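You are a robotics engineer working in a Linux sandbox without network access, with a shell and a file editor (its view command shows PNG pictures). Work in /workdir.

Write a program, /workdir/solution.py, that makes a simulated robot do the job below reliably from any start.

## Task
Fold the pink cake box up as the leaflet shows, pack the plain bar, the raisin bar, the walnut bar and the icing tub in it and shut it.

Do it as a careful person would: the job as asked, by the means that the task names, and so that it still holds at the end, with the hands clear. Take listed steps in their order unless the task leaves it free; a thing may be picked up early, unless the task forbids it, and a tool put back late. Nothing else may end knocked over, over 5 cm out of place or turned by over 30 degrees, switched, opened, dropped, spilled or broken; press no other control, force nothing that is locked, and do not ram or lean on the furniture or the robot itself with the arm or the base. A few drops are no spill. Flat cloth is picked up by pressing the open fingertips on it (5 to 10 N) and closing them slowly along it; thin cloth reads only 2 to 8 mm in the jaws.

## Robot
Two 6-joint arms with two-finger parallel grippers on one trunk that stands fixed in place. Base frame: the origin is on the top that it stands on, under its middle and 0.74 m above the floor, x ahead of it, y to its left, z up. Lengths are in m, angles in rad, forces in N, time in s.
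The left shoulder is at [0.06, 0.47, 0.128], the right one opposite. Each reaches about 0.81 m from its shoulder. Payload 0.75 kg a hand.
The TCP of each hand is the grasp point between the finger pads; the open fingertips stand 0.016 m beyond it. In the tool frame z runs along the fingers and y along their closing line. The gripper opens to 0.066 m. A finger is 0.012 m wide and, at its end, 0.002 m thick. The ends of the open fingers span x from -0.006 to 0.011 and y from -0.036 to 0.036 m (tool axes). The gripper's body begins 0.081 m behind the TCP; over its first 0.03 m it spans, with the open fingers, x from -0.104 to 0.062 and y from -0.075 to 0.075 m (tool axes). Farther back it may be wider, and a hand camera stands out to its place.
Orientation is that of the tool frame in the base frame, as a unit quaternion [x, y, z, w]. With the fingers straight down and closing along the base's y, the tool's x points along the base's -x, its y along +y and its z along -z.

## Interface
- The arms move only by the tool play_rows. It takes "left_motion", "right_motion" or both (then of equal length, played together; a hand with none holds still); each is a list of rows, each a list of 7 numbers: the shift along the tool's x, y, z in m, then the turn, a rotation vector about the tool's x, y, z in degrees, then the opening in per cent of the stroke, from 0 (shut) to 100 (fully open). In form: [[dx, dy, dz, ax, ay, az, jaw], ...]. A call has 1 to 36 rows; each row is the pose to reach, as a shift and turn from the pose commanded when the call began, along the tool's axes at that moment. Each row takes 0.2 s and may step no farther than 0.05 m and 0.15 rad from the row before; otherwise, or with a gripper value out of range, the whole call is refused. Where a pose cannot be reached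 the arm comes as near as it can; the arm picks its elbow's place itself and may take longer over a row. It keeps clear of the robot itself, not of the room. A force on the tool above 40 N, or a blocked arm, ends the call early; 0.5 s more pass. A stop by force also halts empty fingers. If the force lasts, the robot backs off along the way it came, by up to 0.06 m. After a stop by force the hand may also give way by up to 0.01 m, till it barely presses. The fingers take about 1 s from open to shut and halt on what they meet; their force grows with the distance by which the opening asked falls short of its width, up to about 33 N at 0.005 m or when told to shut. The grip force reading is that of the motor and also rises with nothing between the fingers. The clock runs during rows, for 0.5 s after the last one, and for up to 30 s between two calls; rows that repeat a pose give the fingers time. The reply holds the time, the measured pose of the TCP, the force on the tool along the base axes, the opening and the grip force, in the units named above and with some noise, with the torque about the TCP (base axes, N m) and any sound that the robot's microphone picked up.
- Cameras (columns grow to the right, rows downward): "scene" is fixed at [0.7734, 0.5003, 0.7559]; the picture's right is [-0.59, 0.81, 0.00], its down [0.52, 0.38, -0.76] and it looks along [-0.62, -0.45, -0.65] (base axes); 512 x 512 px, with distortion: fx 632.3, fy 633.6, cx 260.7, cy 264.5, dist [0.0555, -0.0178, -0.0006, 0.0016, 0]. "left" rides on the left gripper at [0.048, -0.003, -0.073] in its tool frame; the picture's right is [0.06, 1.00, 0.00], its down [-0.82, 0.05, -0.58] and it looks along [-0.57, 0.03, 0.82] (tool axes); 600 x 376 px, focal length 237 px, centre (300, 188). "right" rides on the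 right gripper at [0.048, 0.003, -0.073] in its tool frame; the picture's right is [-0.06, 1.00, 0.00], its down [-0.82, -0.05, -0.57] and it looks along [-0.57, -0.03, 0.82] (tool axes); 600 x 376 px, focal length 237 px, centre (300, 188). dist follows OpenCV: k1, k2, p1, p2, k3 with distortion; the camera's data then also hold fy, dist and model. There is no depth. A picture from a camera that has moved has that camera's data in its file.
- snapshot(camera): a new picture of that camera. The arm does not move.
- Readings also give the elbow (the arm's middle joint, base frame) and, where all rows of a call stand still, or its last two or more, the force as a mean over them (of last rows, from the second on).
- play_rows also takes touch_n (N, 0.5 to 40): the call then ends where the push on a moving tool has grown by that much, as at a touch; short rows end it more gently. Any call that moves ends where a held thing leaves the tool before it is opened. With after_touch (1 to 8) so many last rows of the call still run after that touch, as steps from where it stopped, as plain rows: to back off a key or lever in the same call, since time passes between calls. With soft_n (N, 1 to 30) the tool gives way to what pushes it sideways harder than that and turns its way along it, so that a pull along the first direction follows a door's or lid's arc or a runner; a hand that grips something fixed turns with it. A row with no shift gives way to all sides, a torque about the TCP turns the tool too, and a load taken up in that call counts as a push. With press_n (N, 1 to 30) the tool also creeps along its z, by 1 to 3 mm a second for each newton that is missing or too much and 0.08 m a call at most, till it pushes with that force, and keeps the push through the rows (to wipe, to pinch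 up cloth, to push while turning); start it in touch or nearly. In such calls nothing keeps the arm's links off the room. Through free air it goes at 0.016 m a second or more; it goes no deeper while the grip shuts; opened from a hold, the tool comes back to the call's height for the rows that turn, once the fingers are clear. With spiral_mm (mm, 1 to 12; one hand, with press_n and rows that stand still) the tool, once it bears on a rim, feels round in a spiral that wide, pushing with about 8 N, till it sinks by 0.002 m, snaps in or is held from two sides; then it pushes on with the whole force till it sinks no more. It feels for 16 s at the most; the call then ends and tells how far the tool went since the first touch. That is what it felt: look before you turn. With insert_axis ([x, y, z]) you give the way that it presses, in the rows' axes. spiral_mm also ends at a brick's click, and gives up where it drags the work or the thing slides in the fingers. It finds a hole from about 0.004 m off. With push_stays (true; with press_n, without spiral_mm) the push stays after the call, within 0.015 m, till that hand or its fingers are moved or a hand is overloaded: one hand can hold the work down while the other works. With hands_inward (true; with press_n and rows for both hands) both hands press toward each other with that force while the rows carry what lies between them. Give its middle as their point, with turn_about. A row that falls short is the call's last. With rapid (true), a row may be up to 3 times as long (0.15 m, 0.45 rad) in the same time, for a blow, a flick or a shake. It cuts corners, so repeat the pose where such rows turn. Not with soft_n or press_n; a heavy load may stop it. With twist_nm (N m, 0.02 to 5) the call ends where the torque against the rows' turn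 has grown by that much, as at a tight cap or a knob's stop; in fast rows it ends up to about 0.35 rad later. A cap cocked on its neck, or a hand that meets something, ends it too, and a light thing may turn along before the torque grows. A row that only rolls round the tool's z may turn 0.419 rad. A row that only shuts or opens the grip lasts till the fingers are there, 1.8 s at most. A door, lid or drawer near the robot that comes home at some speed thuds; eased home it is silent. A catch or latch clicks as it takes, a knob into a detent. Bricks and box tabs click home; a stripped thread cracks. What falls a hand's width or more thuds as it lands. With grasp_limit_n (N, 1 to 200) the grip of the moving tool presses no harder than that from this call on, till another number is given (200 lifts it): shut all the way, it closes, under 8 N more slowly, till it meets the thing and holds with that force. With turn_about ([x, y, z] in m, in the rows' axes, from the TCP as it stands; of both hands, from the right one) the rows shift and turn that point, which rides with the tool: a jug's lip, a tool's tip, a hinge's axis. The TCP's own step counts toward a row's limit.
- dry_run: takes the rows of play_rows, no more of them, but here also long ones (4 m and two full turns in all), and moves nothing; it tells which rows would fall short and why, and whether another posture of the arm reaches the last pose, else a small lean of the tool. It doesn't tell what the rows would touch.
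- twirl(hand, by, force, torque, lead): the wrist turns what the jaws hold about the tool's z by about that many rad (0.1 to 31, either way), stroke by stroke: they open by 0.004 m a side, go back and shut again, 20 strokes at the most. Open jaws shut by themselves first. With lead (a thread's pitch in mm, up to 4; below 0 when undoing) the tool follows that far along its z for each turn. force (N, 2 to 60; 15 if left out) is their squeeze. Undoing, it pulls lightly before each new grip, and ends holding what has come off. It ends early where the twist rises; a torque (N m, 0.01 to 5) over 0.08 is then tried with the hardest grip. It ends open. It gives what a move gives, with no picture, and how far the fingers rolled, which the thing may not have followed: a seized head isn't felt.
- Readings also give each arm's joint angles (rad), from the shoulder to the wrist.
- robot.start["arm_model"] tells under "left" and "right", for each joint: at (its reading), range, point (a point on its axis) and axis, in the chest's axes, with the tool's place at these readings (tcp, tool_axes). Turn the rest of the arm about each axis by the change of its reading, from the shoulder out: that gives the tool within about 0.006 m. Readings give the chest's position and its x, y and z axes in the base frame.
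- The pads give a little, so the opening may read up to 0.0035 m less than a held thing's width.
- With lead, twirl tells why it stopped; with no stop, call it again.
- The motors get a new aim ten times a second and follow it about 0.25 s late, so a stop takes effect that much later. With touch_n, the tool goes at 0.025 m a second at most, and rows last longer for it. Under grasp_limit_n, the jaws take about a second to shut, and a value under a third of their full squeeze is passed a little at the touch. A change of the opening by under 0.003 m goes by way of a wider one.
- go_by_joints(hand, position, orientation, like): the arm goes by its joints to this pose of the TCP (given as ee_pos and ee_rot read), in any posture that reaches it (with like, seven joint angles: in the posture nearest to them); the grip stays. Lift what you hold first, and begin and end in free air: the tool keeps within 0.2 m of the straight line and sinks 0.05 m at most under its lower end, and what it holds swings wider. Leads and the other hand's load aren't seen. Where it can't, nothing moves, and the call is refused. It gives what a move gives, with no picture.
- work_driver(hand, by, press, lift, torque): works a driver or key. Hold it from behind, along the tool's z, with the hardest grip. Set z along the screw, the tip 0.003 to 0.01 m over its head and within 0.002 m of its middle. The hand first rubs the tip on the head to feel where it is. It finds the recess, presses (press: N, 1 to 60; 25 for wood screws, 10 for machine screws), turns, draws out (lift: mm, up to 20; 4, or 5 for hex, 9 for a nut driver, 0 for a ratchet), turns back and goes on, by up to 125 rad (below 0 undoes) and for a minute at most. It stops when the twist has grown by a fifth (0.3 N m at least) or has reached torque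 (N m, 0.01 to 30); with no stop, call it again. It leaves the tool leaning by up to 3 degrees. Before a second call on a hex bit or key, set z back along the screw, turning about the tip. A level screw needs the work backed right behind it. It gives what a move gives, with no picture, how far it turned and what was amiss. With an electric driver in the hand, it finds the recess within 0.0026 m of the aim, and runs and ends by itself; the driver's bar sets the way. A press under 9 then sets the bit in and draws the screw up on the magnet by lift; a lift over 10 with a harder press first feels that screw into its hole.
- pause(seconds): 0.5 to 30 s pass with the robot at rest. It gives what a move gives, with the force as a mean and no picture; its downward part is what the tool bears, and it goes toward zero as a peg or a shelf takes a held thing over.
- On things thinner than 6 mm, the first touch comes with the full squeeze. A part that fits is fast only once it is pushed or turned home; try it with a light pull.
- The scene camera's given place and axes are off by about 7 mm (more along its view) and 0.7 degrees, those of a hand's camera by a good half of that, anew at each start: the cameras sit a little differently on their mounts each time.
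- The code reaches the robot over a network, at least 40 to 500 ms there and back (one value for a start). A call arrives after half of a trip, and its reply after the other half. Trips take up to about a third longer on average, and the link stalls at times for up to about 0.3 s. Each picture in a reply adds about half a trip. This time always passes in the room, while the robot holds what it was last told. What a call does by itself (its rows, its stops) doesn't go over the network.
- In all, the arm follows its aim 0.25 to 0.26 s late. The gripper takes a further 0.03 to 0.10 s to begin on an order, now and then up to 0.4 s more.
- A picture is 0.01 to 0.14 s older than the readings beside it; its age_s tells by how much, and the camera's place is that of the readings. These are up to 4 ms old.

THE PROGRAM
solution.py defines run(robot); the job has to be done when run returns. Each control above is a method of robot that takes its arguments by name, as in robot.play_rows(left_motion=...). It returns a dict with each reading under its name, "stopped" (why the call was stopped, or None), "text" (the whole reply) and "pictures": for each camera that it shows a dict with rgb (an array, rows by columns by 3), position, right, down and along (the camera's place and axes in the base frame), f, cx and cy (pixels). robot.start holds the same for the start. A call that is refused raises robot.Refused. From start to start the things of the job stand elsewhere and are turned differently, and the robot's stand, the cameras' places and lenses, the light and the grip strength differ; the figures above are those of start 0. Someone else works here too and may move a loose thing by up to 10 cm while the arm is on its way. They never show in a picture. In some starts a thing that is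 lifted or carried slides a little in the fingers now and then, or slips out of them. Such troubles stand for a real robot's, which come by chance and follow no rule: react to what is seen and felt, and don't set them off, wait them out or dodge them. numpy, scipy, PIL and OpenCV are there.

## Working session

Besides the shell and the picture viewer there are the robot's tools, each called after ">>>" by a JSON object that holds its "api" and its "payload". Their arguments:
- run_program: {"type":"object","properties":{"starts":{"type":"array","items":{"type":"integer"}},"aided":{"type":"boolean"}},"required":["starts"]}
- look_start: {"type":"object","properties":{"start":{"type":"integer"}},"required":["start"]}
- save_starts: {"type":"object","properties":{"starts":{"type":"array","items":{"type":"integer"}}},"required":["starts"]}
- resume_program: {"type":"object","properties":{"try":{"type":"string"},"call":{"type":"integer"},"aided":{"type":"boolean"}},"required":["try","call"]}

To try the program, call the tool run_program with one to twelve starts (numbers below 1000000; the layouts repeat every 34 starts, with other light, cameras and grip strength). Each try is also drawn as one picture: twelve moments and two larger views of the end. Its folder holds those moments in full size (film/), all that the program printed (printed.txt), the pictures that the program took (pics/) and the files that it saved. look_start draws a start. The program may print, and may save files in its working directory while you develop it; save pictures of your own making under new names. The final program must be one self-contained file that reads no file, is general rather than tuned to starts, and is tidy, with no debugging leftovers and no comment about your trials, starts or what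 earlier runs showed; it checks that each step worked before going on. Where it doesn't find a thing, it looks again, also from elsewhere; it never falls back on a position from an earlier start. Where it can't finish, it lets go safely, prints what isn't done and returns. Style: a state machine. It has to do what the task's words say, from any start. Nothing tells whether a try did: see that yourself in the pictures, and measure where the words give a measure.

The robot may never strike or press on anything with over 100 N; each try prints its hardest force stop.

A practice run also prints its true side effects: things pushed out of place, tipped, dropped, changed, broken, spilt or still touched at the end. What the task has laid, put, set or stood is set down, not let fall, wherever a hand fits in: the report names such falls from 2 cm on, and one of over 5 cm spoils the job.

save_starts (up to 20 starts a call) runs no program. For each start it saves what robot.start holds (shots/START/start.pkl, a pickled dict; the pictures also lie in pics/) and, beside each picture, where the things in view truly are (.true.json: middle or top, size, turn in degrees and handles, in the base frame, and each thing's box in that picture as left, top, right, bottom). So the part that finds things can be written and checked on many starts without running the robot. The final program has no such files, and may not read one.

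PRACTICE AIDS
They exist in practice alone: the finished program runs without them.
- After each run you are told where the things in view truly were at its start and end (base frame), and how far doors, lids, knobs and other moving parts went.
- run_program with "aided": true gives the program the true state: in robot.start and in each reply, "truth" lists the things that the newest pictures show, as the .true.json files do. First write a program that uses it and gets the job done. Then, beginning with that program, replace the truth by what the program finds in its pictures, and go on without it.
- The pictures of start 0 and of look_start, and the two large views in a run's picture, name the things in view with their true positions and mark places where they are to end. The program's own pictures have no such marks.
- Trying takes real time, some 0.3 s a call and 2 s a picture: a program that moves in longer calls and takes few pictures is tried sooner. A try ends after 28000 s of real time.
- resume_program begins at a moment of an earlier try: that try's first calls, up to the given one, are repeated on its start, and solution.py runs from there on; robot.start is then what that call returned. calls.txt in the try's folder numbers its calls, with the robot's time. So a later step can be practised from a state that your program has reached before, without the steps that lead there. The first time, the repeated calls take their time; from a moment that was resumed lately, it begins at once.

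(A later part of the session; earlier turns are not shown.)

>>> {"api": "run_program", "payload": {"starts": [1028,1034,1049,1035,1038,1041,1047,1050,1052,1026,1045,1053], "aided": true}}

```text
start 1028: the program ran to its end; ended at 1287 s after 554 calls; force stops 0; side effects: none; picture: runs/048_start1028/film.png
truly, at the start (base frame, m): pink cake box middle [0.171, -0.114, 0.001], turned 82.0 degrees; plain bar middle [0.224, 0.305, 0.02], turned 109.0 degrees; raisin bar middle [0.151, 0.297, 0.02], turned 101.0 degrees; walnut bar middle [0.085, 0.266, 0.02], turned 110.0 degrees; icing tub middle [0.017, 0.252, 0.021], turned 106.0 degrees; small cutting board middle [0.121, 0.281, 0.005], turned 106.0 degrees; pink cake box left front ear middle [0.241, -0.246, 0.001], turned to -0.0 degrees (shut 90.0, open 0.0); pink cake box left inner wall middle [0.144, -0.298, 0.001], turned to 0.0 degrees (shut 90.0, open 0.0); pink cake box left wall top middle [0.149, -0.268, 0.001], turned to 0.0 degrees (shut 90.0, open 0.0); pink cake box right inner wall middle [0.197, 0.07, 0.001], turned to 0.0 degrees (shut 90.0, open 0.0); pink cake box left outer wall middle [0.153, -0.237, 0.001], turned to 0.0 degrees (shut 90.0, open 0.0); pink cake box front wall middle [0.259, -0.127, 0.001], turned to 0.0 degrees (shut 90.0, open 0.0)
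truly, at the end (base frame, m): 
truly, parts that move: pink cake box left front ear turns from 90 (shut) to 0 (open) degrees: -0 at the start, -27.7 to 156.8 on the way, 89.5 at the end; pink cake box left inner wall turns from 90 (shut) to 0 (open) degrees: 0 at the start, 0 to 105.2 on the way, 85.6 at the end; pink cake box left wall top turns from 90 (shut) to 0 (open) degrees: 0 at the start, 0 to 102.8 on the way, 93.7 at the end; pink cake box right inner wall turns from 90 (shut) to 0 (open) degrees: 0 at the start, 0 to 106 on the way, 91.1 at the end; pink cake box left outer wall turns from 90 (shut) to 0 (open) degrees: 0 at the start, -0.3 to 90.5 on the way, 89.5 at the end; pink cake box front wall turns from 90 (shut) to 0 (open) degrees: 0 at the start, -0.7 to 149.6 on the way, 87.7 at the end; pink cake box left back ear turns from 90 (shut) to 0 (open) degrees: 0 at the start, -55.4 to 153.8 on the way, 89.5 at the end; pink cake box back wall turns from 90 (shut) to 0 (open) degrees: -0 at the start, -0.9 to 157.8 on the way, 86.7 at the end
END done {'line the box up for the back wall': 2} t=1287 real 2575s

start 1034: the program ran to its end; ended at 1196 s after 522 calls; force stops 0; side effects: none; picture: runs/048_start1034/film.png
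truly, at the start (base frame, m): pink cake box middle [0.195, -0.048, 0.001], turned 84.0 degrees; plain bar middle [0.266, 0.288, 0.02], turned 89.0 degrees; pink cake box inside top [0.191, -0.048, 0.002], turned 84.0 degrees; raisin bar middle [0.195, 0.304, 0.02], turned 81.0 degrees; walnut bar middle [0.122, 0.297, 0.02], turned 90.0 degrees; icing tub middle [0.054, 0.306, 0.021], turned 86.0 degrees; small cutting board middle [0.162, 0.299, 0.005], turned 86.0 degrees; pink cake box left front ear middle [0.271, -0.177, 0.001], turned to -0.0 degrees (shut 90.0, open 0.0); pink cake box left inner wall middle [0.176, -0.233, 0.001], turned to 0.0 degrees (shut 90.0, open 0.0); pink cake box left wall top middle [0.18, -0.203, 0.001], turned to 0.0 degrees (shut 90.0, open 0.0); pink cake box right inner wall middle [0.214, 0.137, 0.001], turned to 0.0 degrees (shut 90.0, open 0.0); pink cake box left outer wall middle [0.183, -0.172, 0.001], turned to 0.0 degrees (shut 90.0, open 0.0); pink cake box right wall top middle [0.211, 0.106, 0.001], turned to 0.0 degrees (shut 90.0, open 0.0)
truly, at the end (base frame, m): small cutting board middle [0.162, 0.299, 0.005], turned 86.0 degrees
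truly, parts that move: pink cake box left front ear turns from 90 (shut) to 0 (open) degrees: -0 at the start, -39.7 to 154.8 on the way, 89.5 at the end; pink cake box left inner wall turns from 90 (shut) to 0 (open) degrees: 0 at the start, -0.1 to 106.5 on the way, 90.8 at the end; pink cake box left wall top turns from 90 (shut) to 0 (open) degrees: 0 at the start, 0 to 102.8 on the way, 88.5 at the end; pink cake box right inner wall turns from 90 (shut) to 0 (open) degrees: 0 at the start, 0 to 107.5 on the way, 91.4 at the end; pink cake box left outer wall turns from 90 (shut) to 0 (open) degrees: 0 at the start, -0.2 to 90.4 on the way, 89.5 at the end; pink cake box right wall top turns from 90 (shut) to 0 (open) degrees: 0 at the start, 0 to 101 on the way, 87.8 at the end; pink cake box left back ear turns from 90 (shut) to 0 (open) degrees: 0 at the start, -49.7 to 153.9 on the way, 89.5 at the end; pink cake box front wall turns from 90 (shut) to 0 (open) degrees: 0 at the start, -0.6 to 152.6 on the way, 88.3 at the end
END done {} t=1196 real 2394s

start 1049: the program ran to its end; ended at 1255 s after 550 calls; force stops 1, the hardest at 40 N; side effects: none; picture: runs/048_start1049/film.png
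truly, at the start (base frame, m): pink cake box middle [0.231, -0.125, 0.001], turned 67.0 degrees; plain bar middle [0.229, 0.218, 0.02], turned 67.0 degrees; pink cake box inside top [0.227, -0.123, 0.002], turned 67.0 degrees; raisin bar middle [0.17, 0.261, 0.02], turned 59.0 degrees; walnut bar middle [0.1, 0.282, 0.02], turned 68.0 degrees; icing tub middle [0.041, 0.317, 0.021], turned 64.0 degrees; pink cake box right wall top middle [0.293, 0.018, 0.001], turned to 0.0 degrees (shut 90.0, open 0.0); pink cake box right outer wall middle [0.28, -0.011, 0.001], turned to 0.0 degrees (shut 90.0, open 0.0); pink cake box right inner wall middle [0.305, 0.046, 0.001], turned to 0.0 degrees (shut 90.0, open 0.0); pink cake box right back ear middle [0.198, 0.021, 0.001], turned to 0.0 degrees (shut 90.0, open 0.0); pink cake box right front ear middle [0.36, -0.049, 0.001], turned to -0.0 degrees (shut 90.0, open 0.0); pink cake box back wall middle [0.149, -0.089, 0.001], turned to -0.0 degrees (shut 90.0, open 0.0); pink cake box front wall middle [0.313, -0.16, 0.001], turned to 0.0 degrees (shut 90.0, open 0.0); pink cake box right lid wing middle [0.109, 0.047, 0.001], turned to 0.0 degrees (shut 90.0, open 0.0); pink cake box lid middle [0.068, -0.054, 0.001], turned to 0.0 degrees (shut 90.0, open 0.0); pink cake box left outer wall middle [0.181, -0.239, 0.001], turned to 0.0 degrees (shut 90.0, open 0.0)
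truly, at the end (base frame, m): 
truly, parts that move: pink cake box right wall top turns from 90 (shut) to 0 (open) degrees: 0 at the start, 0 to 100.3 on the way, 88.5 at the end; pink cake box right outer wall turns from 90 (shut) to 0 (open) degrees: 0 at the start, -0.2 to 90.5 on the way, 89.5 at the end; pink cake box right inner wall turns from 90 (shut) to 0 (open) degrees: 0 at the start, 0 to 106.1 on the way, 90.8 at the end; pink cake box right back ear turns from 90 (shut) to 0 (open) degrees: 0 at the start, -60.2 to 162.6 on the way, 89.5 at the end; pink cake box right front ear turns from 90 (shut) to 0 (open) degrees: -0 at the start, -27.7 to 156.6 on the way, 89.5 at the end; pink cake box back wall turns from 90 (shut) to 0 (open) degrees: -0 at the start, -1 to 157.7 on the way, 86.7 at the end; pink cake box front wall turns from 90 (shut) to 0 (open) degrees: 0 at the start, -0.8 to 150.2 on the way, 86.1 at the end; pink cake box right lid wing turns from 90 (shut) to 0 (open) degrees: 0 at the start, -50.6 to 159.1 on the way, 91 at the end
END done {'fold the left ears': 2} t=1255 real 2662s

start 1035: the program ran to its end; ended at 1466 s after 561 calls; force stops 1, the hardest at 41 N; side effects: none; picture: runs/048_start1035/film.png
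truly, at the start (base frame, m): pink cake box middle [0.151, -0.134, 0.001], turned 92.0 degrees; plain bar middle [0.22, 0.264, 0.02], turned 81.0 degrees; pink cake box inside top [0.147, -0.134, 0.002], turned 92.0 degrees; raisin bar middle [0.153, 0.291, 0.02], turned 73.0 degrees; walnut bar middle [0.08, 0.294, 0.02], turned 82.0 degrees; icing tub middle [0.013, 0.314, 0.021], turned 78.0 degrees; small cutting board middle [0.119, 0.291, 0.005], turned 78.0 degrees; pink cake box left front ear middle [0.243, -0.251, 0.001], turned to -0.0 degrees (shut 90.0, open 0.0); pink cake box left inner wall middle [0.158, -0.32, 0.001], turned to 0.0 degrees (shut 90.0, open 0.0); pink cake box left wall top middle [0.157, -0.289, 0.001], turned to 0.0 degrees (shut 90.0, open 0.0); pink cake box left outer wall middle [0.155, -0.258, 0.001], turned to 0.0 degrees (shut 90.0, open 0.0); pink cake box right inner wall middle [0.145, 0.051, 0.001], turned to 0.0 degrees (shut 90.0, open 0.0); pink cake box front wall middle [0.24, -0.131, 0.001], turned to 0.0 degrees (shut 90.0, open 0.0); pink cake box left back ear middle [0.067, -0.258, 0.001], turned to 0.0 degrees (shut 90.0, open 0.0); pink cake box right wall top middle [0.146, 0.021, 0.001], turned to 0.0 degrees (shut 90.0, open 0.0); pink cake box right front ear middle [0.235, -0.011, 0.001], turned to -0.0 degrees (shut 90.0, open 0.0)
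truly, at the end (base frame, m): 
truly, parts that move: pink cake box left front ear turns from 90 (shut) to 0 (open) degrees: -0 at the start, -25.9 to 156.9 on the way, 89.5 at the end; pink cake box left inner wall turns from 90 (shut) to 0 (open) degrees: 0 at the start, -0.1 to 105.3 on the way, 85 at the end; pink cake box left wall top turns from 90 (shut) to 0 (open) degrees: 0 at the start, 0 to 101.9 on the way, 94.2 at the end; pink cake box left outer wall turns from 90 (shut) to 0 (open) degrees: 0 at the start, -0.1 to 90.5 on the way, 89.5 at the end; pink cake box right inner wall turns from 90 (shut) to 0 (open) degrees: 0 at the start, -0.1 to 105.9 on the way, 91.1 at the end; pink cake box front wall turns from 90 (shut) to 0 (open) degrees: 0 at the start, -0.8 to 148.3 on the way, 87.5 at the end; pink cake box left back ear turns from 90 (shut) to 0 (open) degrees: 0 at the start, -52.4 to 154.1 on the way, 89.5 at the end; pink cake box right wall top turns from 90 (shut) to 0 (open) degrees: 0 at the start, 0 to 100.9 on the way, 88.2 at the end
END done {'line the box up for the back wall': 2} t=1465 real 2807s

start 1038: the program ran to its end; ended at 1263 s after 577 calls; force stops 0; side effects: none; picture: runs/048_start1038/film.png
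truly, at the start (base frame, m): pink cake box middle [0.25, -0.026, 0.001], turned 84.0 degrees; plain bar middle [0.277, 0.312, 0.02], turned 93.0 degrees; pink cake box inside top [0.246, -0.026, 0.002], turned 84.0 degrees; raisin bar middle [0.205, 0.324, 0.02], turned 85.0 degrees; walnut bar middle [0.133, 0.312, 0.02], turned 94.0 degrees; icing tub middle [0.064, 0.317, 0.021], turned 90.0 degrees; small cutting board middle [0.172, 0.317, 0.005], turned 90.0 degrees; pink cake box left inner wall middle [0.231, -0.211, 0.001], turned to 0.0 degrees (shut 90.0, open 0.0); pink cake box left front ear middle [0.325, -0.155, 0.001], turned to -0.0 degrees (shut 90.0, open 0.0); pink cake box left wall top middle [0.234, -0.181, 0.001], turned to 0.0 degrees (shut 90.0, open 0.0); pink cake box left outer wall middle [0.237, -0.15, 0.001], turned to 0.0 degrees (shut 90.0, open 0.0); pink cake box right inner wall middle [0.268, 0.158, 0.001], turned to 0.0 degrees (shut 90.0, open 0.0); pink cake box right wall top middle [0.265, 0.128, 0.001], turned to 0.0 degrees (shut 90.0, open 0.0)
truly, at the end (base frame, m): small cutting board middle [0.172, 0.317, 0.005], turned 90.0 degrees
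truly, parts that move: pink cake box left inner wall turns from 90 (shut) to 0 (open) degrees: 0 at the start, -0.1 to 105.1 on the way, 91.5 at the end; pink cake box left front ear turns from 90 (shut) to 0 (open) degrees: -0 at the start, -19.7 to 154.8 on the way, 89.5 at the end; pink cake box left wall top turns from 90 (shut) to 0 (open) degrees: 0 at the start, 0 to 103.3 on the way, 87.8 at the end; pink cake box left outer wall turns from 90 (shut) to 0 (open) degrees: 0 at the start, -0.3 to 90.5 on the way, 89.5 at the end; pink cake box right inner wall turns from 90 (shut) to 0 (open) degrees: 0 at the start, 0 to 105.2 on the way, 91.2 at the end; pink cake box right wall top turns from 90 (shut) to 0 (open) degrees: 0 at the start, 0 to 102.1 on the way, 88.1 at the end; pink cake box left back ear turns from 90 (shut) to 0 (open) degrees: 0 at the start, -54.4 to 153.4 on the way, 89.5 at the end; pink cake box back wall turns from 90 (shut) to 0 (open) degrees: -0 at the start, -1.2 to 158.4 on the way, 87 at the end
END done {} t=1263 real 2557s

start 1041: the program ran to its end; ended at 1234 s after 545 calls; force stops 0; side effects: none; picture: runs/048_start1041/film.png
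truly, at the start (base frame, m): pink cake box middle [0.243, -0.042, 0.001], turned 73.0 degrees; plain bar middle [0.221, 0.234, 0.02], turned 76.0 degrees; pink cake box inside top [0.239, -0.04, 0.002], turned 73.0 degrees; raisin bar middle [0.156, 0.266, 0.02], turned 68.0 degrees; walnut bar middle [0.083, 0.275, 0.02], turned 77.0 degrees; icing tub middle [0.019, 0.3, 0.021], turned 73.0 degrees; pink cake box left front ear middle [0.292, -0.182, 0.001], turned to -0.0 degrees (shut 90.0, open 0.0); pink cake box left inner wall middle [0.19, -0.219, 0.001], turned to 0.0 degrees (shut 90.0, open 0.0); pink cake box left wall top middle [0.198, -0.19, 0.001], turned to 0.0 degrees (shut 90.0, open 0.0); pink cake box right inner wall middle [0.296, 0.136, 0.001], turned to 0.0 degrees (shut 90.0, open 0.0); small cutting board middle [0.122, 0.269, 0.005], turned 73.0 degrees; pink cake box left outer wall middle [0.207, -0.161, 0.001], turned to 0.0 degrees (shut 90.0, open 0.0); pink cake box right wall top middle [0.287, 0.107, 0.001], turned to 0.0 degrees (shut 90.0, open 0.0)
truly, at the end (base frame, m): 
truly, parts that move: pink cake box left front ear turns from 90 (shut) to 0 (open) degrees: -0 at the start, -30.9 to 156.1 on the way, 89.5 at the end; pink cake box left inner wall turns from 90 (shut) to 0 (open) degrees: 0 at the start, -0.1 to 107.1 on the way, 91 at the end; pink cake box left wall top turns from 90 (shut) to 0 (open) degrees: 0 at the start, 0 to 103.2 on the way, 88.3 at the end; pink cake box right inner wall turns from 90 (shut) to 0 (open) degrees: 0 at the start, 0 to 106.9 on the way, 91.2 at the end; pink cake box left outer wall turns from 90 (shut) to 0 (open) degrees: 0 at the start, -0.4 to 90.5 on the way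, 89.5 at the end; pink cake box right wall top turns from 90 (shut) to 0 (open) degrees: 0 at the start, 0 to 101.5 on the way, 88.1 at the end; pink cake box left back ear turns from 90 (shut) to 0 (open) degrees: 0 at the start, -47.9 to 152.5 on the way, 89.5 at the end; pink cake box front wall turns from 90 (shut) to 0 (open) degrees: 0 at the start, -0.6 to 150.8 on the way, 87.1 at the end
END done {} t=1234 real 2455s

start 1047: the program ran to its end; ended at 1625 s after 668 calls; force stops 1, the hardest at 40 N; side effects: none; picture: runs/048_start1047/film.png
truly, at the start (base frame, m): pink cake box middle [0.207, -0.075, 0.001], turned 129.0 degrees; plain bar middle [0.206, 0.252, 0.02], turned 84.0 degrees; pink cake box inside top [0.204, -0.077, 0.002], turned 129.0 degrees; raisin bar middle [0.137, 0.275, 0.02], turned 76.0 degrees; walnut bar middle [0.064, 0.274, 0.02], turned 85.0 degrees; icing tub middle [-0.004, 0.29, 0.021], turned 81.0 degrees; pink cake box left inner wall middle [0.323, -0.22, 0.001], turned to 0.0 degrees (shut 90.0, open 0.0); pink cake box left wall top middle [0.304, -0.196, 0.001], turned to 0.0 degrees (shut 90.0, open 0.0); pink cake box left back ear middle [0.213, -0.224, 0.001], turned to 0.0 degrees (shut 90.0, open 0.0); pink cake box left outer wall middle [0.285, -0.172, 0.001], turned to 0.0 degrees (shut 90.0, open 0.0); pink cake box left lid wing middle [0.134, -0.272, 0.001], turned to 0.0 degrees (shut 90.0, open 0.0); small cutting board middle [0.103, 0.273, 0.005], turned 81.0 degrees; pink cake box left front ear middle [0.351, -0.114, 0.001], turned to -0.0 degrees (shut 90.0, open 0.0)
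truly, at the end (base frame, m): 
truly, parts that move: pink cake box left inner wall turns from 90 (shut) to 0 (open) degrees: 0 at the start, -0.2 to 106.1 on the way, 91.2 at the end; pink cake box left wall top turns from 90 (shut) to 0 (open) degrees: 0 at the start, 0 to 103.3 on the way, 88.1 at the end; pink cake box left back ear turns from 90 (shut) to 0 (open) degrees: 0 at the start, -58.1 to 151.5 on the way, 89.5 at the end; pink cake box left outer wall turns from 90 (shut) to 0 (open) degrees: 0 at the start, -0.3 to 90.5 on the way, 89.5 at the end; pink cake box left lid wing turns from 90 (shut) to 0 (open) degrees: 0 at the start, 0 to 157.9 on the way, 93.1 at the end; pink cake box left front ear turns from 90 (shut) to 0 (open) degrees: -0 at the start, -19.9 to 154.6 on the way, 89.6 at the end; pink cake box back wall turns from 90 (shut) to 0 (open) degrees: -0 at the start, -1.3 to 158.3 on the way, 86.8 at the end; pink cake box lid turns from 90 (shut) to 0 (open) degrees: 0 at the start, -77.8 to 93.1 on the way, 93 at the end
END done {'line the box up for the back wall': 3, 'fold the back wall': 3, 'line the box up for the front wall': 2, 'shut the lid': 2} t=1624 real 3257s

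start 1050: the program ran to its end; ended at 1288 s after 550 calls; force stops 0; side effects: none; picture: runs/048_start1050/film.png
truly, at the start (base frame, m): pink cake box middle [0.244, -0.124, 0.001], turned 100.0 degrees; plain bar middle [0.27, 0.245, 0.02], turned 85.0 degrees; pink cake box inside top [0.241, -0.125, 0.002], turned 100.0 degrees; raisin bar middle [0.201, 0.267, 0.02], turned 77.0 degrees; walnut bar middle [0.128, 0.266, 0.02], turned 86.0 degrees; icing tub middle [0.06, 0.281, 0.021], turned 82.0 degrees; pink cake box left inner wall middle [0.276, -0.307, 0.001], turned to 0.0 degrees (shut 90.0, open 0.0); pink cake box left wall top middle [0.271, -0.277, 0.001], turned to 0.0 degrees (shut 90.0, open 0.0); pink cake box left front ear middle [0.352, -0.228, 0.001], turned to -0.0 degrees (shut 90.0, open 0.0); pink cake box left outer wall middle [0.266, -0.247, 0.001], turned to 0.0 degrees (shut 90.0, open 0.0); pink cake box left back ear middle [0.178, -0.258, 0.001], turned to 0.0 degrees (shut 90.0, open 0.0); small cutting board middle [0.167, 0.265, 0.005], turned 82.0 degrees; pink cake box front wall middle [0.332, -0.109, 0.001], turned to 0.0 degrees (shut 90.0, open 0.0); pink cake box left lid wing middle [0.085, -0.262, 0.001], turned to 0.0 degrees (shut 90.0, open 0.0)
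truly, at the end (base frame, m): 
truly, parts that move: pink cake box left inner wall turns from 90 (shut) to 0 (open) degrees: 0 at the start, -0.1 to 105.4 on the way, 91.1 at the end; pink cake box left wall top turns from 90 (shut) to 0 (open) degrees: 0 at the start, 0 to 103.5 on the way, 88.2 at the end; pink cake box left front ear turns from 90 (shut) to 0 (open) degrees: -0 at the start, -23.4 to 157.9 on the way, 89.5 at the end; pink cake box left outer wall turns from 90 (shut) to 0 (open) degrees: 0 at the start, -0.4 to 90.5 on the way, 89.5 at the end; pink cake box left back ear turns from 90 (shut) to 0 (open) degrees: 0 at the start, -50.4 to 151.5 on the way, 89.5 at the end; pink cake box front wall turns from 90 (shut) to 0 (open) degrees: 0 at the start, -0.6 to 147.4 on the way, 86.7 at the end; pink cake box left lid wing turns from 90 (shut) to 0 (open) degrees: 0 at the start, 0 to 157.5 on the way, 91.4 at the end; pink cake box back wall turns from 90 (shut) to 0 (open) degrees: -0 at the start, -1.1 to 157.2 on the way, 86.8 at the end
END done {} t=1288 real 2545s

start 1052: the program ran to its end; ended at 1226 s after 550 calls; force stops 0; side effects: none; picture: runs/048_start1052/film.png
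truly, at the start (base frame, m): pink cake box middle [0.147, -0.031, 0.001], turned 108.0 degrees; plain bar middle [0.205, 0.285, 0.02], turned 93.0 degrees; pink cake box inside top [0.143, -0.033, 0.002], turned 108.0 degrees; raisin bar middle [0.133, 0.297, 0.02], turned 85.0 degrees; walnut bar middle [0.061, 0.285, 0.02], turned 94.0 degrees; icing tub middle [-0.008, 0.289, 0.021], turned 90.0 degrees; small cutting board middle [0.1, 0.29, 0.005], turned 90.0 degrees; pink cake box left inner wall middle [0.204, -0.208, 0.001], turned to 0.0 degrees (shut 90.0, open 0.0); pink cake box right front ear middle [0.193, 0.11, 0.001], turned to -0.0 degrees (shut 90.0, open 0.0); pink cake box left wall top middle [0.194, -0.179, 0.001], turned to 0.0 degrees (shut 90.0, open 0.0); pink cake box right inner wall middle [0.09, 0.145, 0.001], turned to 0.0 degrees (shut 90.0, open 0.0); pink cake box left front ear middle [0.267, -0.119, 0.001], turned to -0.0 degrees (shut 90.0, open 0.0); pink cake box right wall top middle [0.099, 0.116, 0.001], turned to 0.0 degrees (shut 90.0, open 0.0); pink cake box left outer wall middle [0.185, -0.15, 0.001], turned to 0.0 degrees (shut 90.0, open 0.0); pink cake box right outer wall middle [0.109, 0.087, 0.001], turned to 0.0 degrees (shut 90.0, open 0.0)
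truly, at the end (base frame, m): 
truly, parts that move: pink cake box left inner wall turns from 90 (shut) to 0 (open) degrees: 0 at the start, 0 to 107.3 on the way, 88.4 at the end; pink cake box right front ear turns from 90 (shut) to 0 (open) degrees: -0 at the start, -23.1 to 153.1 on the way, 89.5 at the end; pink cake box left wall top turns from 90 (shut) to 0 (open) degrees: 0 at the start, 0 to 103.4 on the way, 90.8 at the end; pink cake box right inner wall turns from 90 (shut) to 0 (open) degrees: 0 at the start, 0 to 104.7 on the way, 89.1 at the end; pink cake box left front ear turns from 90 (shut) to 0 (open) degrees: -0 at the start, -23.1 to 154.7 on the way, 89.5 at the end; pink cake box right wall top turns from 90 (shut) to 0 (open) degrees: 0 at the start, 0 to 103.1 on the way, 90.2 at the end; pink cake box left outer wall turns from 90 (shut) to 0 (open) degrees: 0 at the start, -0.1 to 90.5 on the way, 89.5 at the end; pink cake box right outer wall turns from 90 (shut) to 0 (open) degrees: 0 at the start, -0.6 to 90.4 on the way, 89.5 at the end
END done {} t=1226 real 2560s

start 1026: the program ran to its end; ended at 1233 s after 548 calls; force stops 0; side effects: none; picture: runs/048_start1026/film.png
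truly, at the start (base frame, m): pink cake box middle [0.185, -0.14, 0.001], turned 107.0 degrees; plain bar middle [0.232, 0.295, 0.02], turned 94.0 degrees; pink cake box inside top [0.181, -0.141, 0.002], turned 107.0 degrees; raisin bar middle [0.16, 0.305, 0.02], turned 86.0 degrees; walnut bar middle [0.088, 0.292, 0.02], turned 95.0 degrees; icing tub middle [0.019, 0.295, 0.021], turned 91.0 degrees; pink cake box right front ear middle [0.234, 0.001, 0.001], turned to -0.0 degrees (shut 90.0, open 0.0); pink cake box front wall middle [0.27, -0.114, 0.001], turned to 0.0 degrees (shut 90.0, open 0.0); pink cake box right outer wall middle [0.149, -0.021, 0.001], turned to 0.0 degrees (shut 90.0, open 0.0); pink cake box right wall top middle [0.14, 0.009, 0.001], turned to 0.0 degrees (shut 90.0, open 0.0); pink cake box right inner wall middle [0.131, 0.038, 0.001], turned to 0.0 degrees (shut 90.0, open 0.0); pink cake box left front ear middle [0.304, -0.23, 0.001], turned to -0.0 degrees (shut 90.0, open 0.0); pink cake box right back ear middle [0.066, -0.05, 0.001], turned to 0.0 degrees (shut 90.0, open 0.0); pink cake box back wall middle [0.099, -0.166, 0.001], turned to -0.0 degrees (shut 90.0, open 0.0); pink cake box left outer wall middle [0.221, -0.259, 0.001], turned to 0.0 degrees (shut 90.0, open 0.0); pink cake box left wall top middle [0.23, -0.289, 0.001], turned to 0.0 degrees (shut 90.0, open 0.0)
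truly, at the end (base frame, m): 
truly, parts that move: pink cake box right front ear turns from 90 (shut) to 0 (open) degrees: -0 at the start, -29.9 to 152.6 on the way, 89.5 at the end; pink cake box front wall turns from 90 (shut) to 0 (open) degrees: 0 at the start, -0.6 to 150.6 on the way, 88.4 at the end; pink cake box right outer wall turns from 90 (shut) to 0 (open) degrees: 0 at the start, -0.2 to 90.4 on the way, 89.5 at the end; pink cake box right wall top turns from 90 (shut) to 0 (open) degrees: 0 at the start, 0 to 103.1 on the way, 88.9 at the end; pink cake box right inner wall turns from 90 (shut) to 0 (open) degrees: 0 at the start, 0 to 105.7 on the way, 90.4 at the end; pink cake box left front ear turns from 90 (shut) to 0 (open) degrees: -0 at the start, -29.9 to 154.6 on the way, 89.5 at the end; pink cake box right back ear turns from 90 (shut) to 0 (open) degrees: 0 at the start, -60.1 to 145 on the way, 89.5 at the end; pink cake box back wall turns from 90 (shut) to 0 (open) degrees: -0 at the start, -1.2 to 157.7 on the way, 87 at the end
END done {'pack the walnut bar': 2} t=1233 real 2492s

start 1045: the program ran to its end; ended at 1502 s after 668 calls; force stops 0; side effects: none; picture: runs/048_start1045/film.png
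truly, at the start (base frame, m): pink cake box middle [0.198, -0.034, 0.001], turned 57.0 degrees; plain bar middle [0.207, 0.276, 0.02], turned 85.0 degrees; pink cake box inside top [0.195, -0.032, 0.002], turned 57.0 degrees; raisin bar middle [0.138, 0.298, 0.02], turned 77.0 degrees; walnut bar middle [0.065, 0.296, 0.02], turned 86.0 degrees; icing tub middle [-0.003, 0.311, 0.021], turned 82.0 degrees; pink cake box left front ear middle [0.205, -0.183, 0.001], turned to -0.0 degrees (shut 90.0, open 0.0); small cutting board middle [0.104, 0.296, 0.005], turned 82.0 degrees; pink cake box right inner wall middle [0.3, 0.121, 0.001], turned to 0.0 degrees (shut 90.0, open 0.0)
truly, at the end (base frame, m): pink cake box middle [0.228, -0.004, 0.001], turned 82.0 degrees; plain bar middle [0.184, -0.039, 0.012], turned 82.0 degrees; pink cake box inside top [0.225, -0.003, 0.002], turned 82.0 degrees; walnut bar middle [0.237, -0.045, 0.012], turned 81.0 degrees; icing tub middle [0.255, 0.034, 0.013], turned 163.0 degrees
truly, parts that move: pink cake box left front ear turns from 90 (shut) to 0 (open) degrees: -0 at the start, -19.5 to 154.8 on the way, 89.5 at the end; pink cake box right inner wall turns from 90 (shut) to 0 (open) degrees: 0 at the start, 0 to 107.4 on the way, 91 at the end; pink cake box left outer wall turns from 90 (shut) to 0 (open) degrees: 0 at the start, -0.1 to 90.5 on the way, 89.5 at the end; pink cake box left wall top turns from 90 (shut) to 0 (open) degrees: 0 at the start, -0.6 to 103.6 on the way, 88.2 at the end; pink cake box front wall turns from 90 (shut) to 0 (open) degrees: 0 at the start, -1 to 146.1 on the way, 88.1 at the end; pink cake box left inner wall turns from 90 (shut) to 0 (open) degrees: 0 at the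 start, 0 to 107 on the way, 91 at the end; pink cake box left back ear turns from 90 (shut) to 0 (open) degrees: 0 at the start, -51.5 to 147.5 on the way, 89.5 at the end; pink cake box back wall turns from 90 (shut) to 0 (open) degrees: -0 at the start, -1.1 to 157.1 on the way, 91.3 at the end
END shutting {'pack the raisin bar': 2, 'crease the tuck': 4} t=1502 real 2898s

start 1053: the program ran to its end; ended at 1379 s after 616 calls; force stops 3, the hardest at 46 N; side effects: none; picture: runs/048_start1053/film.png
truly, at the start (base frame, m): pink cake box middle [0.199, -0.048, 0.001], turned 116.0 degrees; plain bar middle [0.25, 0.269, 0.02], turned 82.0 degrees; pink cake box inside top [0.195, -0.05, 0.002], turned 116.0 degrees; raisin bar middle [0.182, 0.295, 0.02], turned 74.0 degrees; walnut bar middle [0.109, 0.297, 0.02], turned 83.0 degrees; icing tub middle [0.043, 0.315, 0.021], turned 79.0 degrees; pink cake box front wall middle [0.278, -0.009, 0.001], turned to 0.0 degrees (shut 90.0, open 0.0); pink cake box right front ear middle [0.224, 0.099, 0.001], turned to -0.0 degrees (shut 90.0, open 0.0); pink cake box left front ear middle [0.331, -0.117, 0.001], turned to -0.0 degrees (shut 90.0, open 0.0); pink cake box right outer wall middle [0.143, 0.063, 0.001], turned to 0.0 degrees (shut 90.0, open 0.0); pink cake box left outer wall middle [0.254, -0.16, 0.001], turned to 0.0 degrees (shut 90.0, open 0.0); pink cake box right wall top middle [0.13, 0.091, 0.001], turned to 0.0 degrees (shut 90.0, open 0.0); pink cake box back wall middle [0.118, -0.088, 0.001], turned to -0.0 degrees (shut 90.0, open 0.0); pink cake box left wall top middle [0.267, -0.187, 0.001], turned to 0.0 degrees (shut 90.0, open 0.0); pink cake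 box right inner wall middle [0.116, 0.118, 0.001], turned to 0.0 degrees (shut 90.0, open 0.0); pink cake box left inner wall middle [0.281, -0.215, 0.001], turned to 0.0 degrees (shut 90.0, open 0.0)
truly, at the end (base frame, m): icing tub middle [0.263, 0.042, 0.013], turned 168.0 degrees; small cutting board middle [0.148, 0.294, 0.005], turned 79.0 degrees
truly, parts that move: pink cake box front wall turns from 90 (shut) to 0 (open) degrees: 0 at the start, -0.9 to 148.8 on the way, 91.3 at the end; pink cake box right front ear turns from 90 (shut) to 0 (open) degrees: -0 at the start, -27.3 to 152.2 on the way, 89.6 at the end; pink cake box left front ear turns from 90 (shut) to 0 (open) degrees: -0 at the start, -27.3 to 154.6 on the way, 89.5 at the end; pink cake box right outer wall turns from 90 (shut) to 0 (open) degrees: 0 at the start, -0.5 to 90.6 on the way, 89.5 at the end; pink cake box left outer wall turns from 90 (shut) to 0 (open) degrees: 0 at the start, -0.1 to 94.9 on the way, 89.5 at the end; pink cake box right wall top turns from 90 (shut) to 0 (open) degrees: 0 at the start, -0.1 to 88 on the way, 86.5 at the end; pink cake box back wall turns from 90 (shut) to 0 (open) degrees: -0 at the start, -1.1 to 157.1 on the way, 84.8 at the end; pink cake box left wall top turns from 90 (shut) to 0 (open) degrees: 0 at the start, 0 to 88.1 on the way, 87.9 at the end
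END done {'fold the left ears': 2, 'roll the right wall': 2} t=1379 real 2890s
```

```bash
cd /workdir; for s in 1045 1053; do echo "#### $s"; grep -E "^(==|Trying|Giving|  STOP|  SHORT|items|   seen|The box)" runs/048_start$s/out.txt | cut -c1-230 | tail -32; done
```

```text
#### 1045
== fold the right wing 1 t=856 [372]  box[234.  -1.  -1.] fe-=90 in+=91 out-=90 top-=88 front=87 in-=91 be-=90 back=86 fe+=90 out+=90 wing-=92 top+=88 lid=-32 be+=90 wing+=-16
   seen [-0.6  0.1  0.7] 
== fold the left wing 1 t=934 [404]  box[234.   1.  -1.] fe-=90 in+=91 out-=90 top-=88 front=87 in-=91 be-=90 back=86 out+=90 wing-=92 top+=88 lid=-32 be+=90 wing+=93
   seen [-1.   0.1  0.6] 
== pack the plain bar 1 t=985 [432]  box[230.   0.  -2.] fe-=90 in+=91 out-=90 top-=88 front=87 in-=91 back=86 fe+=90 out+=90 wing-=92 top+=88 lid=-33 be+=90 wing+=93
   seen [-1.3  0.2  0.5] 
items pla[-38.6 -41.4  12. ] y2 t0 | rai[-102.3  294.6   20. ] y-11 t0 | wal[-175.2  290.1   20. ] y-2 t0 | ici[-243.7  302.7   21. ] y-6 t0
Trying to pack the raisin bar: the raisin bar has gone from its place
== pack the raisin bar 1 t=1013 [446]  box[230.   0.  -2.] fe-=90 in+=91 out-=90 top-=88 in-=91 back=86 fe+=90 out+=90 wing-=92 top+=88 lid=-33 be+=90 wing+=93
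   seen [-0.9  0.6  0.5] 
items pla[-38.6 -41.4  12. ] y2 t0 | rai[-46.7 249.5  20. ] y-18 t0 | wal[-175.2  290.1   20. ] y-2 t0 | ici[-243.7  302.7   21. ] y-6 t0
== pack the raisin bar 2 t=1059 [471]  box[230.   0.  -2.] fe-=90 in+=91 out-=90 top-=88 front=87 in-=91 be-=90 back=86 fe+=90 out+=90 wing-=92 top+=88 lid=-33 be+=90 wing+=93
   seen [-0.9  0.8  0.4] 
items pla[-38.6 -41.4  12. ] y2 t0 | rai[-39.5  42.6  12. ] y-1 t0 | wal[-175.2  290.1   20. ] y-2 t0 | ici[-243.7  302.7   21. ] y-6 t0
== pack the walnut bar 1 t=1105 [495]  box[227.   0.  -3.] fe-=90 in+=91 out-=90 top-=88 front=87 in-=91 be-=90 back=86 fe+=90 out+=90 wing-=92 top+=88 lid=-33 be+=90 wing+=93
   seen [-0.1  0.6  0.6] 
items pla[-38.9 -41.1  12. ] y1 t0 | rai[-39.3  42.   12. ] y-1 t0 | wal[ 14.  -38.3  12. ] y0 t0 | ici[-246.   298.5   21. ] y-5 t0
== pack the icing tub 1 t=1152 [520]  box[228.   3.  -2.] fe-=90 in+=91 out-=90 top-=88 front=87 in-=91 back=86 fe+=90 out+=90 wing-=92 top+=88 lid=-33 be+=90 wing+=93
   seen [-0.6  0.8 -0.1] 
items pla[-39.6 -40.4  12. ] y0 t0 | rai[-38.5  42.7  12. ] y-2 t0 | wal[ 13.4 -38.6  12. ] y-1 t0 | ici[20.6 40.7 13. ] y80 t0
== crease the tuck 1 t=1224 [550]  box[234.   4.  -3.] fe-=90 in+=91 out-=90 top-=88 in-=91 be-=90 back=86 fe+=90 out+=90 wing-=92 top+=88 lid=16 be+=90 wing+=93 tuck=48
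   seen [-0.7 -0.1  0.2] 
  STOP[574] stopped in row 2 (right hand): the held thing left the tool; the commanded pose is now the measured one
== shut the lid 1 t=1304 [589]  box[226.   0.  -7.] fe-=90 in+=91 out-=90 top-=88 front=88 in-=91 fe+=90 out+=90 wing-=92 top+=88 lid=57 wing+=93 tuck=-6
   seen [-1.8 -0.1  0.6] wing+=104/93
== crease the tuck 2 t=1372 [618]  box[226.   0.  -7.] in+=91 out-=90 top-=88 front=88 fe+=90 out+=90 wing-=92 top+=88 lid=45 wing+=93 tuck=24
   seen [-0.6 -0.7  0.1] 
== crease the tuck 3 t=1438 [645]  box[227.  -2.  -8.] in+=91 out-=90 top-=88 front=88 fe+=90 out+=90 wing-=92 top+=88 lid=46 wing+=93 tuck=28
   seen [-0.7 -0.2  0.8] 
== crease the tuck 4 t=1502 [668]  box[228.  -4.  -8.] in+=91 out-=90 top-=88 front=88 fe+=90 out+=90 wing-=92 top+=88 lid=46 wing+=92 tuck=30
   seen [-0.5  0.2  0.2] 
Giving up: could not crease the tuck. Not done: shutting.
#### 1053
== roll the right wall 2 t=724 [312]  box[329. -99.   0.] fe+=87 fe-=90 out-=90 top-=75 in-=104 be-=-27 wing-=9 lid=-41 be+=85 wing+=-11
   seen [0.7 1.9 0.3] be-=90/-27 top-=90/75 in-=90/104
== latch the right wall 1 t=754 [322]  box[329. -99.   0.] front=84 fe+=87 fe-=90 out-=90 back=82 top-=87 in-=92 be-=-27 wing-=9 lid=-41 be+=85 wing+=-11
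   seen [0.9 1.6 0.3] be-=90/-27
  STOP[349] stopped in row 2 (left hand): the held thing left the tool; the commanded pose is now the measured one
== roll the left wall 1 t=826 [361]  box[328. -97.   1.] fe+=90 fe-=90 out+=90 out-=90 top+=79 top-=88 in+=100 in-=91 be-=-27 wing-=9 lid=-41 be+=90 wing+=-11
   seen [ 0.9 -0.9 -0.2] be-=90/-27 top+=90/79 in+=90/100
== latch the left wall 1 t=860 [373]  box[328. -98.   1.] front=84 fe+=90 fe-=90 out+=90 out-=90 top+=87 back=84 top-=88 in+=92 in-=91 be-=-27 wing-=9 lid=-41 be+=90 wing+=-11
   seen [ 1.1 -0.1 -0.3] be-=90/-27
== slide the tray to the things 1 t=895 [387]  box[231.  -2.   0.] front=84 fe+=90 fe-=90 out+=90 out-=90 top+=87 back=84 top-=88 in+=93 in-=91 wing-=9 lid=-42 be+=90 wing+=-11
   seen [ 0.9 -0.5 -0.5] tuck=7/-0
== fold the right wing 1 t=970 [418]  box[232.  -3.   0.] front=84 fe+=90 fe-=90 out+=90 out-=90 top+=87 back=84 top-=88 in+=93 in-=91 be-=-27 wing-=91 lid=-32 be+=90 wing+=-11
   seen [ 0.3 -1.  -0.1] be-=90/-27
== fold the left wing 1 t=1044 [446]  box[233.  -2.   0.] front=84 fe+=90 fe-=90 out+=90 out-=90 top+=87 back=85 top-=88 in+=93 in-=91 wing-=91 lid=-32 be+=90 wing+=92
   seen [ 0.  -1.  -0.4] 
== pack the plain bar 1 t=1091 [470]  box[233.  -2.   0.] front=84 fe+=90 fe-=90 out+=90 out-=90 top+=87 back=85 top-=88 in+=93 in-=91 wing-=91 lid=-32 be+=90 wing+=92
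   seen [-0.1 -0.  -0.4] 
items pla[-39. -42.  12.] y2 t0 | rai[-51. 297.  20.] y-16 t0 | wal[-124.  299.   20.] y-7 t0 | ici[-191.  317.   21.] y-11 t0
== pack the raisin bar 1 t=1141 [499]  box[233.  -2.   0.] front=84 fe+=90 fe-=90 out+=90 out-=90 top+=87 back=85 top-=88 in+=93 in-=91 wing-=91 lid=-32 be+=90 wing+=92
   seen [ 0.1 -0.5 -0.4] 
items pla[-39. -42.  12.] y2 t0 | rai[-39.  37.  12.] y1 t0 | wal[-124.  299.   20.] y-7 t0 | ici[-191.  317.   21.] y-11 t0
== pack the walnut bar 1 t=1187 [523]  box[233.  -2.   0.] front=84 fe+=90 fe-=90 out+=90 out-=90 top+=87 back=85 top-=88 in+=93 in-=91 wing-=91 lid=-32 be+=90 wing+=92
   seen [-0.  -0.4 -0.4] 
items pla[-39. -42.  12.] y2 t0 | rai[-39.  37.  12.] y1 t0 | wal[ 16. -39.  12.] y0 t0 | ici[-191.  317.   21.] y-11 t0
== pack the icing tub 1 t=1232 [549]  box[234.   1.   1.] front=84 fe+=90 out+=90 out-=90 top+=87 back=85 top-=88 in+=93 in-=91 wing-=91 lid=-32 be+=90 wing+=92
   seen [ 0.1 -0.3 -0.7] 
items pla[-39.7 -42.3  12. ] y2 t0 | rai[-38.4  36.7  12. ] y1 t0 | wal[ 15.3 -40.3  12. ] y-1 t0 | ici[21.7 40.6 13. ] y78 t0
== crease the tuck 1 t=1300 [577]  box[239.   2.   0.] fe+=90 out+=90 out-=90 top+=86 back=85 top-=88 in+=93 in-=91 wing-=91 lid=15 be+=90 tuck=47 wing+=92
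   seen [ 0.4 -0.9 -0.4] 
== shut the lid 1 t=1379 [616]  box[241.   0.  -1.] front=91 fe+=90 out+=90 out-=90 top+=86 top-=88 in+=93 in-=91 be-=-27 wing-=91 lid=87 be+=90 tuck=92 wing+=92
   seen [ 0.8 -0.3 -0.6] wing-=118/91 wing+=116/92 be-=90/-27
The box is folded, packed and shut.
```

View /workdir/runs/048_start1053/film.png

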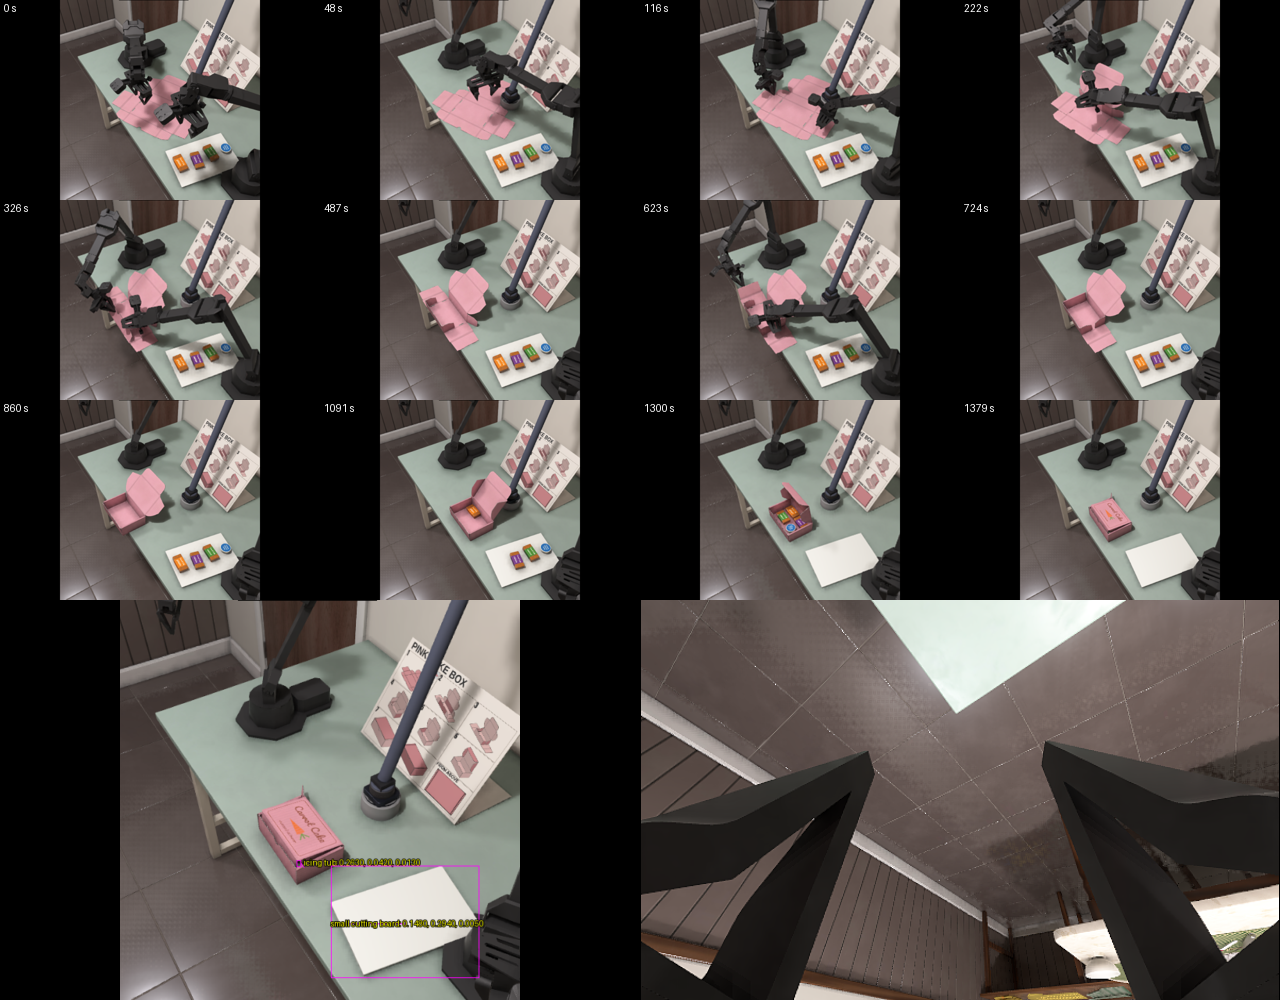

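```bash
cd /workdir; s=1053; awk '/== fold the front wall/,/== latch the right wall/' runs/048_start$s/out.txt | cut -c1-200
```

```text
== fold the front wall 1 t=364 [146]  box[ 320. -101.    0.] front=89 fe+=-13 fe-=-13 back=83 be-=-27 wing-=12 lid=-41 be+=-32
   seen [ 0.2  0.3 -0.4] 
[162]   swept box[ 319. -103.   -1.] front=90 fe+=-13 fe-=155 back=83 be+=-31
[162]     r tip[ 54.5 -64.8  23. ] F[-0.4 -0.3  0.3] w17
[162]     l tip[-7.2 22.2  5. ] F[-0.8  2.8 26.4] w0
  STOP[163] stopped in row 1 (left hand): the force on the tool passed its limit at 40 N (the readings are from after the 
Trying to fold the right ears: stopped in row 1 (left hand): the force on the tool passed its limit at 40 N (the readings are from after the stop); the commanded pose is now the measured one
== fold the right ears 1 t=425 [172]  box[ 318. -105.   -2.] front=81 fe+=-13 fe-=88 back=83 be-=-27 wing-=12 lid=-42 be+=-30
   seen [-0.3  0.3 -0. ] be-=125/-27
[190]   swept box[ 318. -104.   -2.] front=88 fe+=152 fe-=88 back=83 be-=-27
[190]     r tip[ -6.8 -25.3   5.1] F[-1.5 -1.5 26.5] w0
[190]     l tip[55.3 65.5 22.3] F[-1.6  2.3  0.4] w17
  STOP[193] stopped in row 1 (right hand): the force on the tool passed its limit at 40 N (the readings are from after the
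Trying to fold the left ears: stopped in row 1 (right hand): the force on the tool passed its limit at 40 N (the readings are from after the stop); the commanded pose is now the measured one
== fold the left ears 1 t=487 [202]  box[ 314. -104.    0.] front=84 fe+=87 fe-=88 back=82 be-=-26 wing-=12 lid=-43 be+=-29
   seen [-0.1  0.8 -0.2] be-=125/-26
[216]   swept box[ 313. -104.    1.] front=84 fe+=87 fe-=88 back=90 be-=-26 be+=150 wing+=-29
[216]     r tip[-10.  -27.2   4.9] F[-1.  -6.2 29.2] w0
[216]     l tip[-56.7  69.   19.7] F[-1.8 11.8 -3.7] w22
[219]   squared box[ 314. -105.    1.] front=84 fe+=87 fe-=88 back=92 be-=-26 be+=138 wing+=-11
[219]     l tip[-52.4  74.4  22.7] F[-4.   3.1 -0.5] w25
== fold the left ears 2 t=544 [227]  box[ 314. -104.    1.] fe+=87 fe-=88 back=85 be-=-26 wing-=9 lid=-40 be+=86 wing+=-11
   seen [-0.2  0.4 -0.3] be-=125/-26
== line the box up for the side walls 1 t=592 [246]  box[328. -94.   0.] fe+=87 fe-=88 be-=-26 wing-=9 be+=86 wing+=-11
   seen [-0.3  1.4  0.1] be-=125/-26
[268]   level box[328. -95.   0.] front=81 fe+=87 fe-=118 out-=95 back=82 top-=68 in-=18 be-=-26 be+=86
[268]     r tip[  1.4 -80.5  49.6] F[-3.5 -4.8  4.2] w49
[268]     l tip[-6.2 26.3  1.2] F[-0.4 -0.2 23.5] w0
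  STOP[271] stopped in row 2 (right hand): the force on the tool passed its limit at 46 N (the readings are from after the
Trying to roll the right wall: stopped in row 2 (right hand): the force on the tool passed its limit at 46 N (the readings are from after the stop); the commanded pose is now the measured one
== roll the right wall 1 t=658 [280]  box[330. -95.   1.] front=81 fe+=87 fe-=88 out-=53 back=84 top-=33 in-=35 be-=-27 wing-=9 lid=-41 be+=85 wing+=-11
   seen [ 0.6  0.3 -0. ] be-=86/-27 fe-=83/88
[295]   propped box[330. -96.   1.] front=81 fe+=87 fe-=88 out-=82 back=84 top-=37 in-=39 be-=-27 be+=85
[295]     r tip[ -0.6 -76.3  60. ] F[ 0.2 -0.8 -1.6] w66
[295]     l tip[-8.5 27.5  1.3] F[-0.2  0.6 23.2] w0
[297]   level box[330. -96.   1.] front=81 fe+=87 fe-=88 out-=82 back=84 top-=52 in-=53 be-=-27 be+=85
[297]     r tip[  0.1 -79.6  47.2] F[-1.7 -1.3 -0.4] w49
[302]   pinched box[329. -98.   0.] tilt0 z2 front=84 fe+=87 fe-=90 out-=90 back=82 top-=73 in-=107 be-=-27 be+=85
[302]     r tip[ -1.7 -95.   13.4] F[  1.1   1.9 -12.6] w6
[302]     l tip[-9.9 26.1  0.8] F[-0.6  1.4 25.5] w0
[304]   pulled down box[329. -98.   0.] front=84 fe+=87 fe-=90 out-=90 back=82 top-=77 in-=103 be-=-27 be+=85
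[304]     r tip[ -0.4 -95.2   9.7] F[ 4.2  3.9 19.4] w6
[305]   open box[329. -99.   0.] front=84 fe+=87 fe-=90 out-=90 back=82 top-=75 in-=104 be-=-27 be+=85
[305]     r tip[ -1.  -94.3  10.6] F[ 0.1  1.4 -0.9] w30
== roll the right wall 2 t=724 [312]  box[329. -99.   0.] fe+=87 fe-=90 out-=90 top-=75 in-=104 be-=-27 wing-=9 lid=-41 be+=85 wing+=-11
   seen [0.7 1.9 0.3] be-=90/-27 top-=90/75 in-=90/104
  SOUND[316] heard click, click
[316]   pressed box[329. -99.   0.] front=84 fe-=91 out-=90 back=82 top-=87 in-=92 be-=-27 wing-=9 lid=-41 be+=85
[316]     r tip[-11.9 -91.7  57.9] F[ 1.2  1.5 26.1] w20
== latch the right wall 1 t=754 [322]  box[329. -99.   0.] front=84 fe+=87 fe-=90 out-=90 back=82 top-=87 in-=92 be-=-27 wing-=9 lid=-41 be+=85 wing+=-11
```

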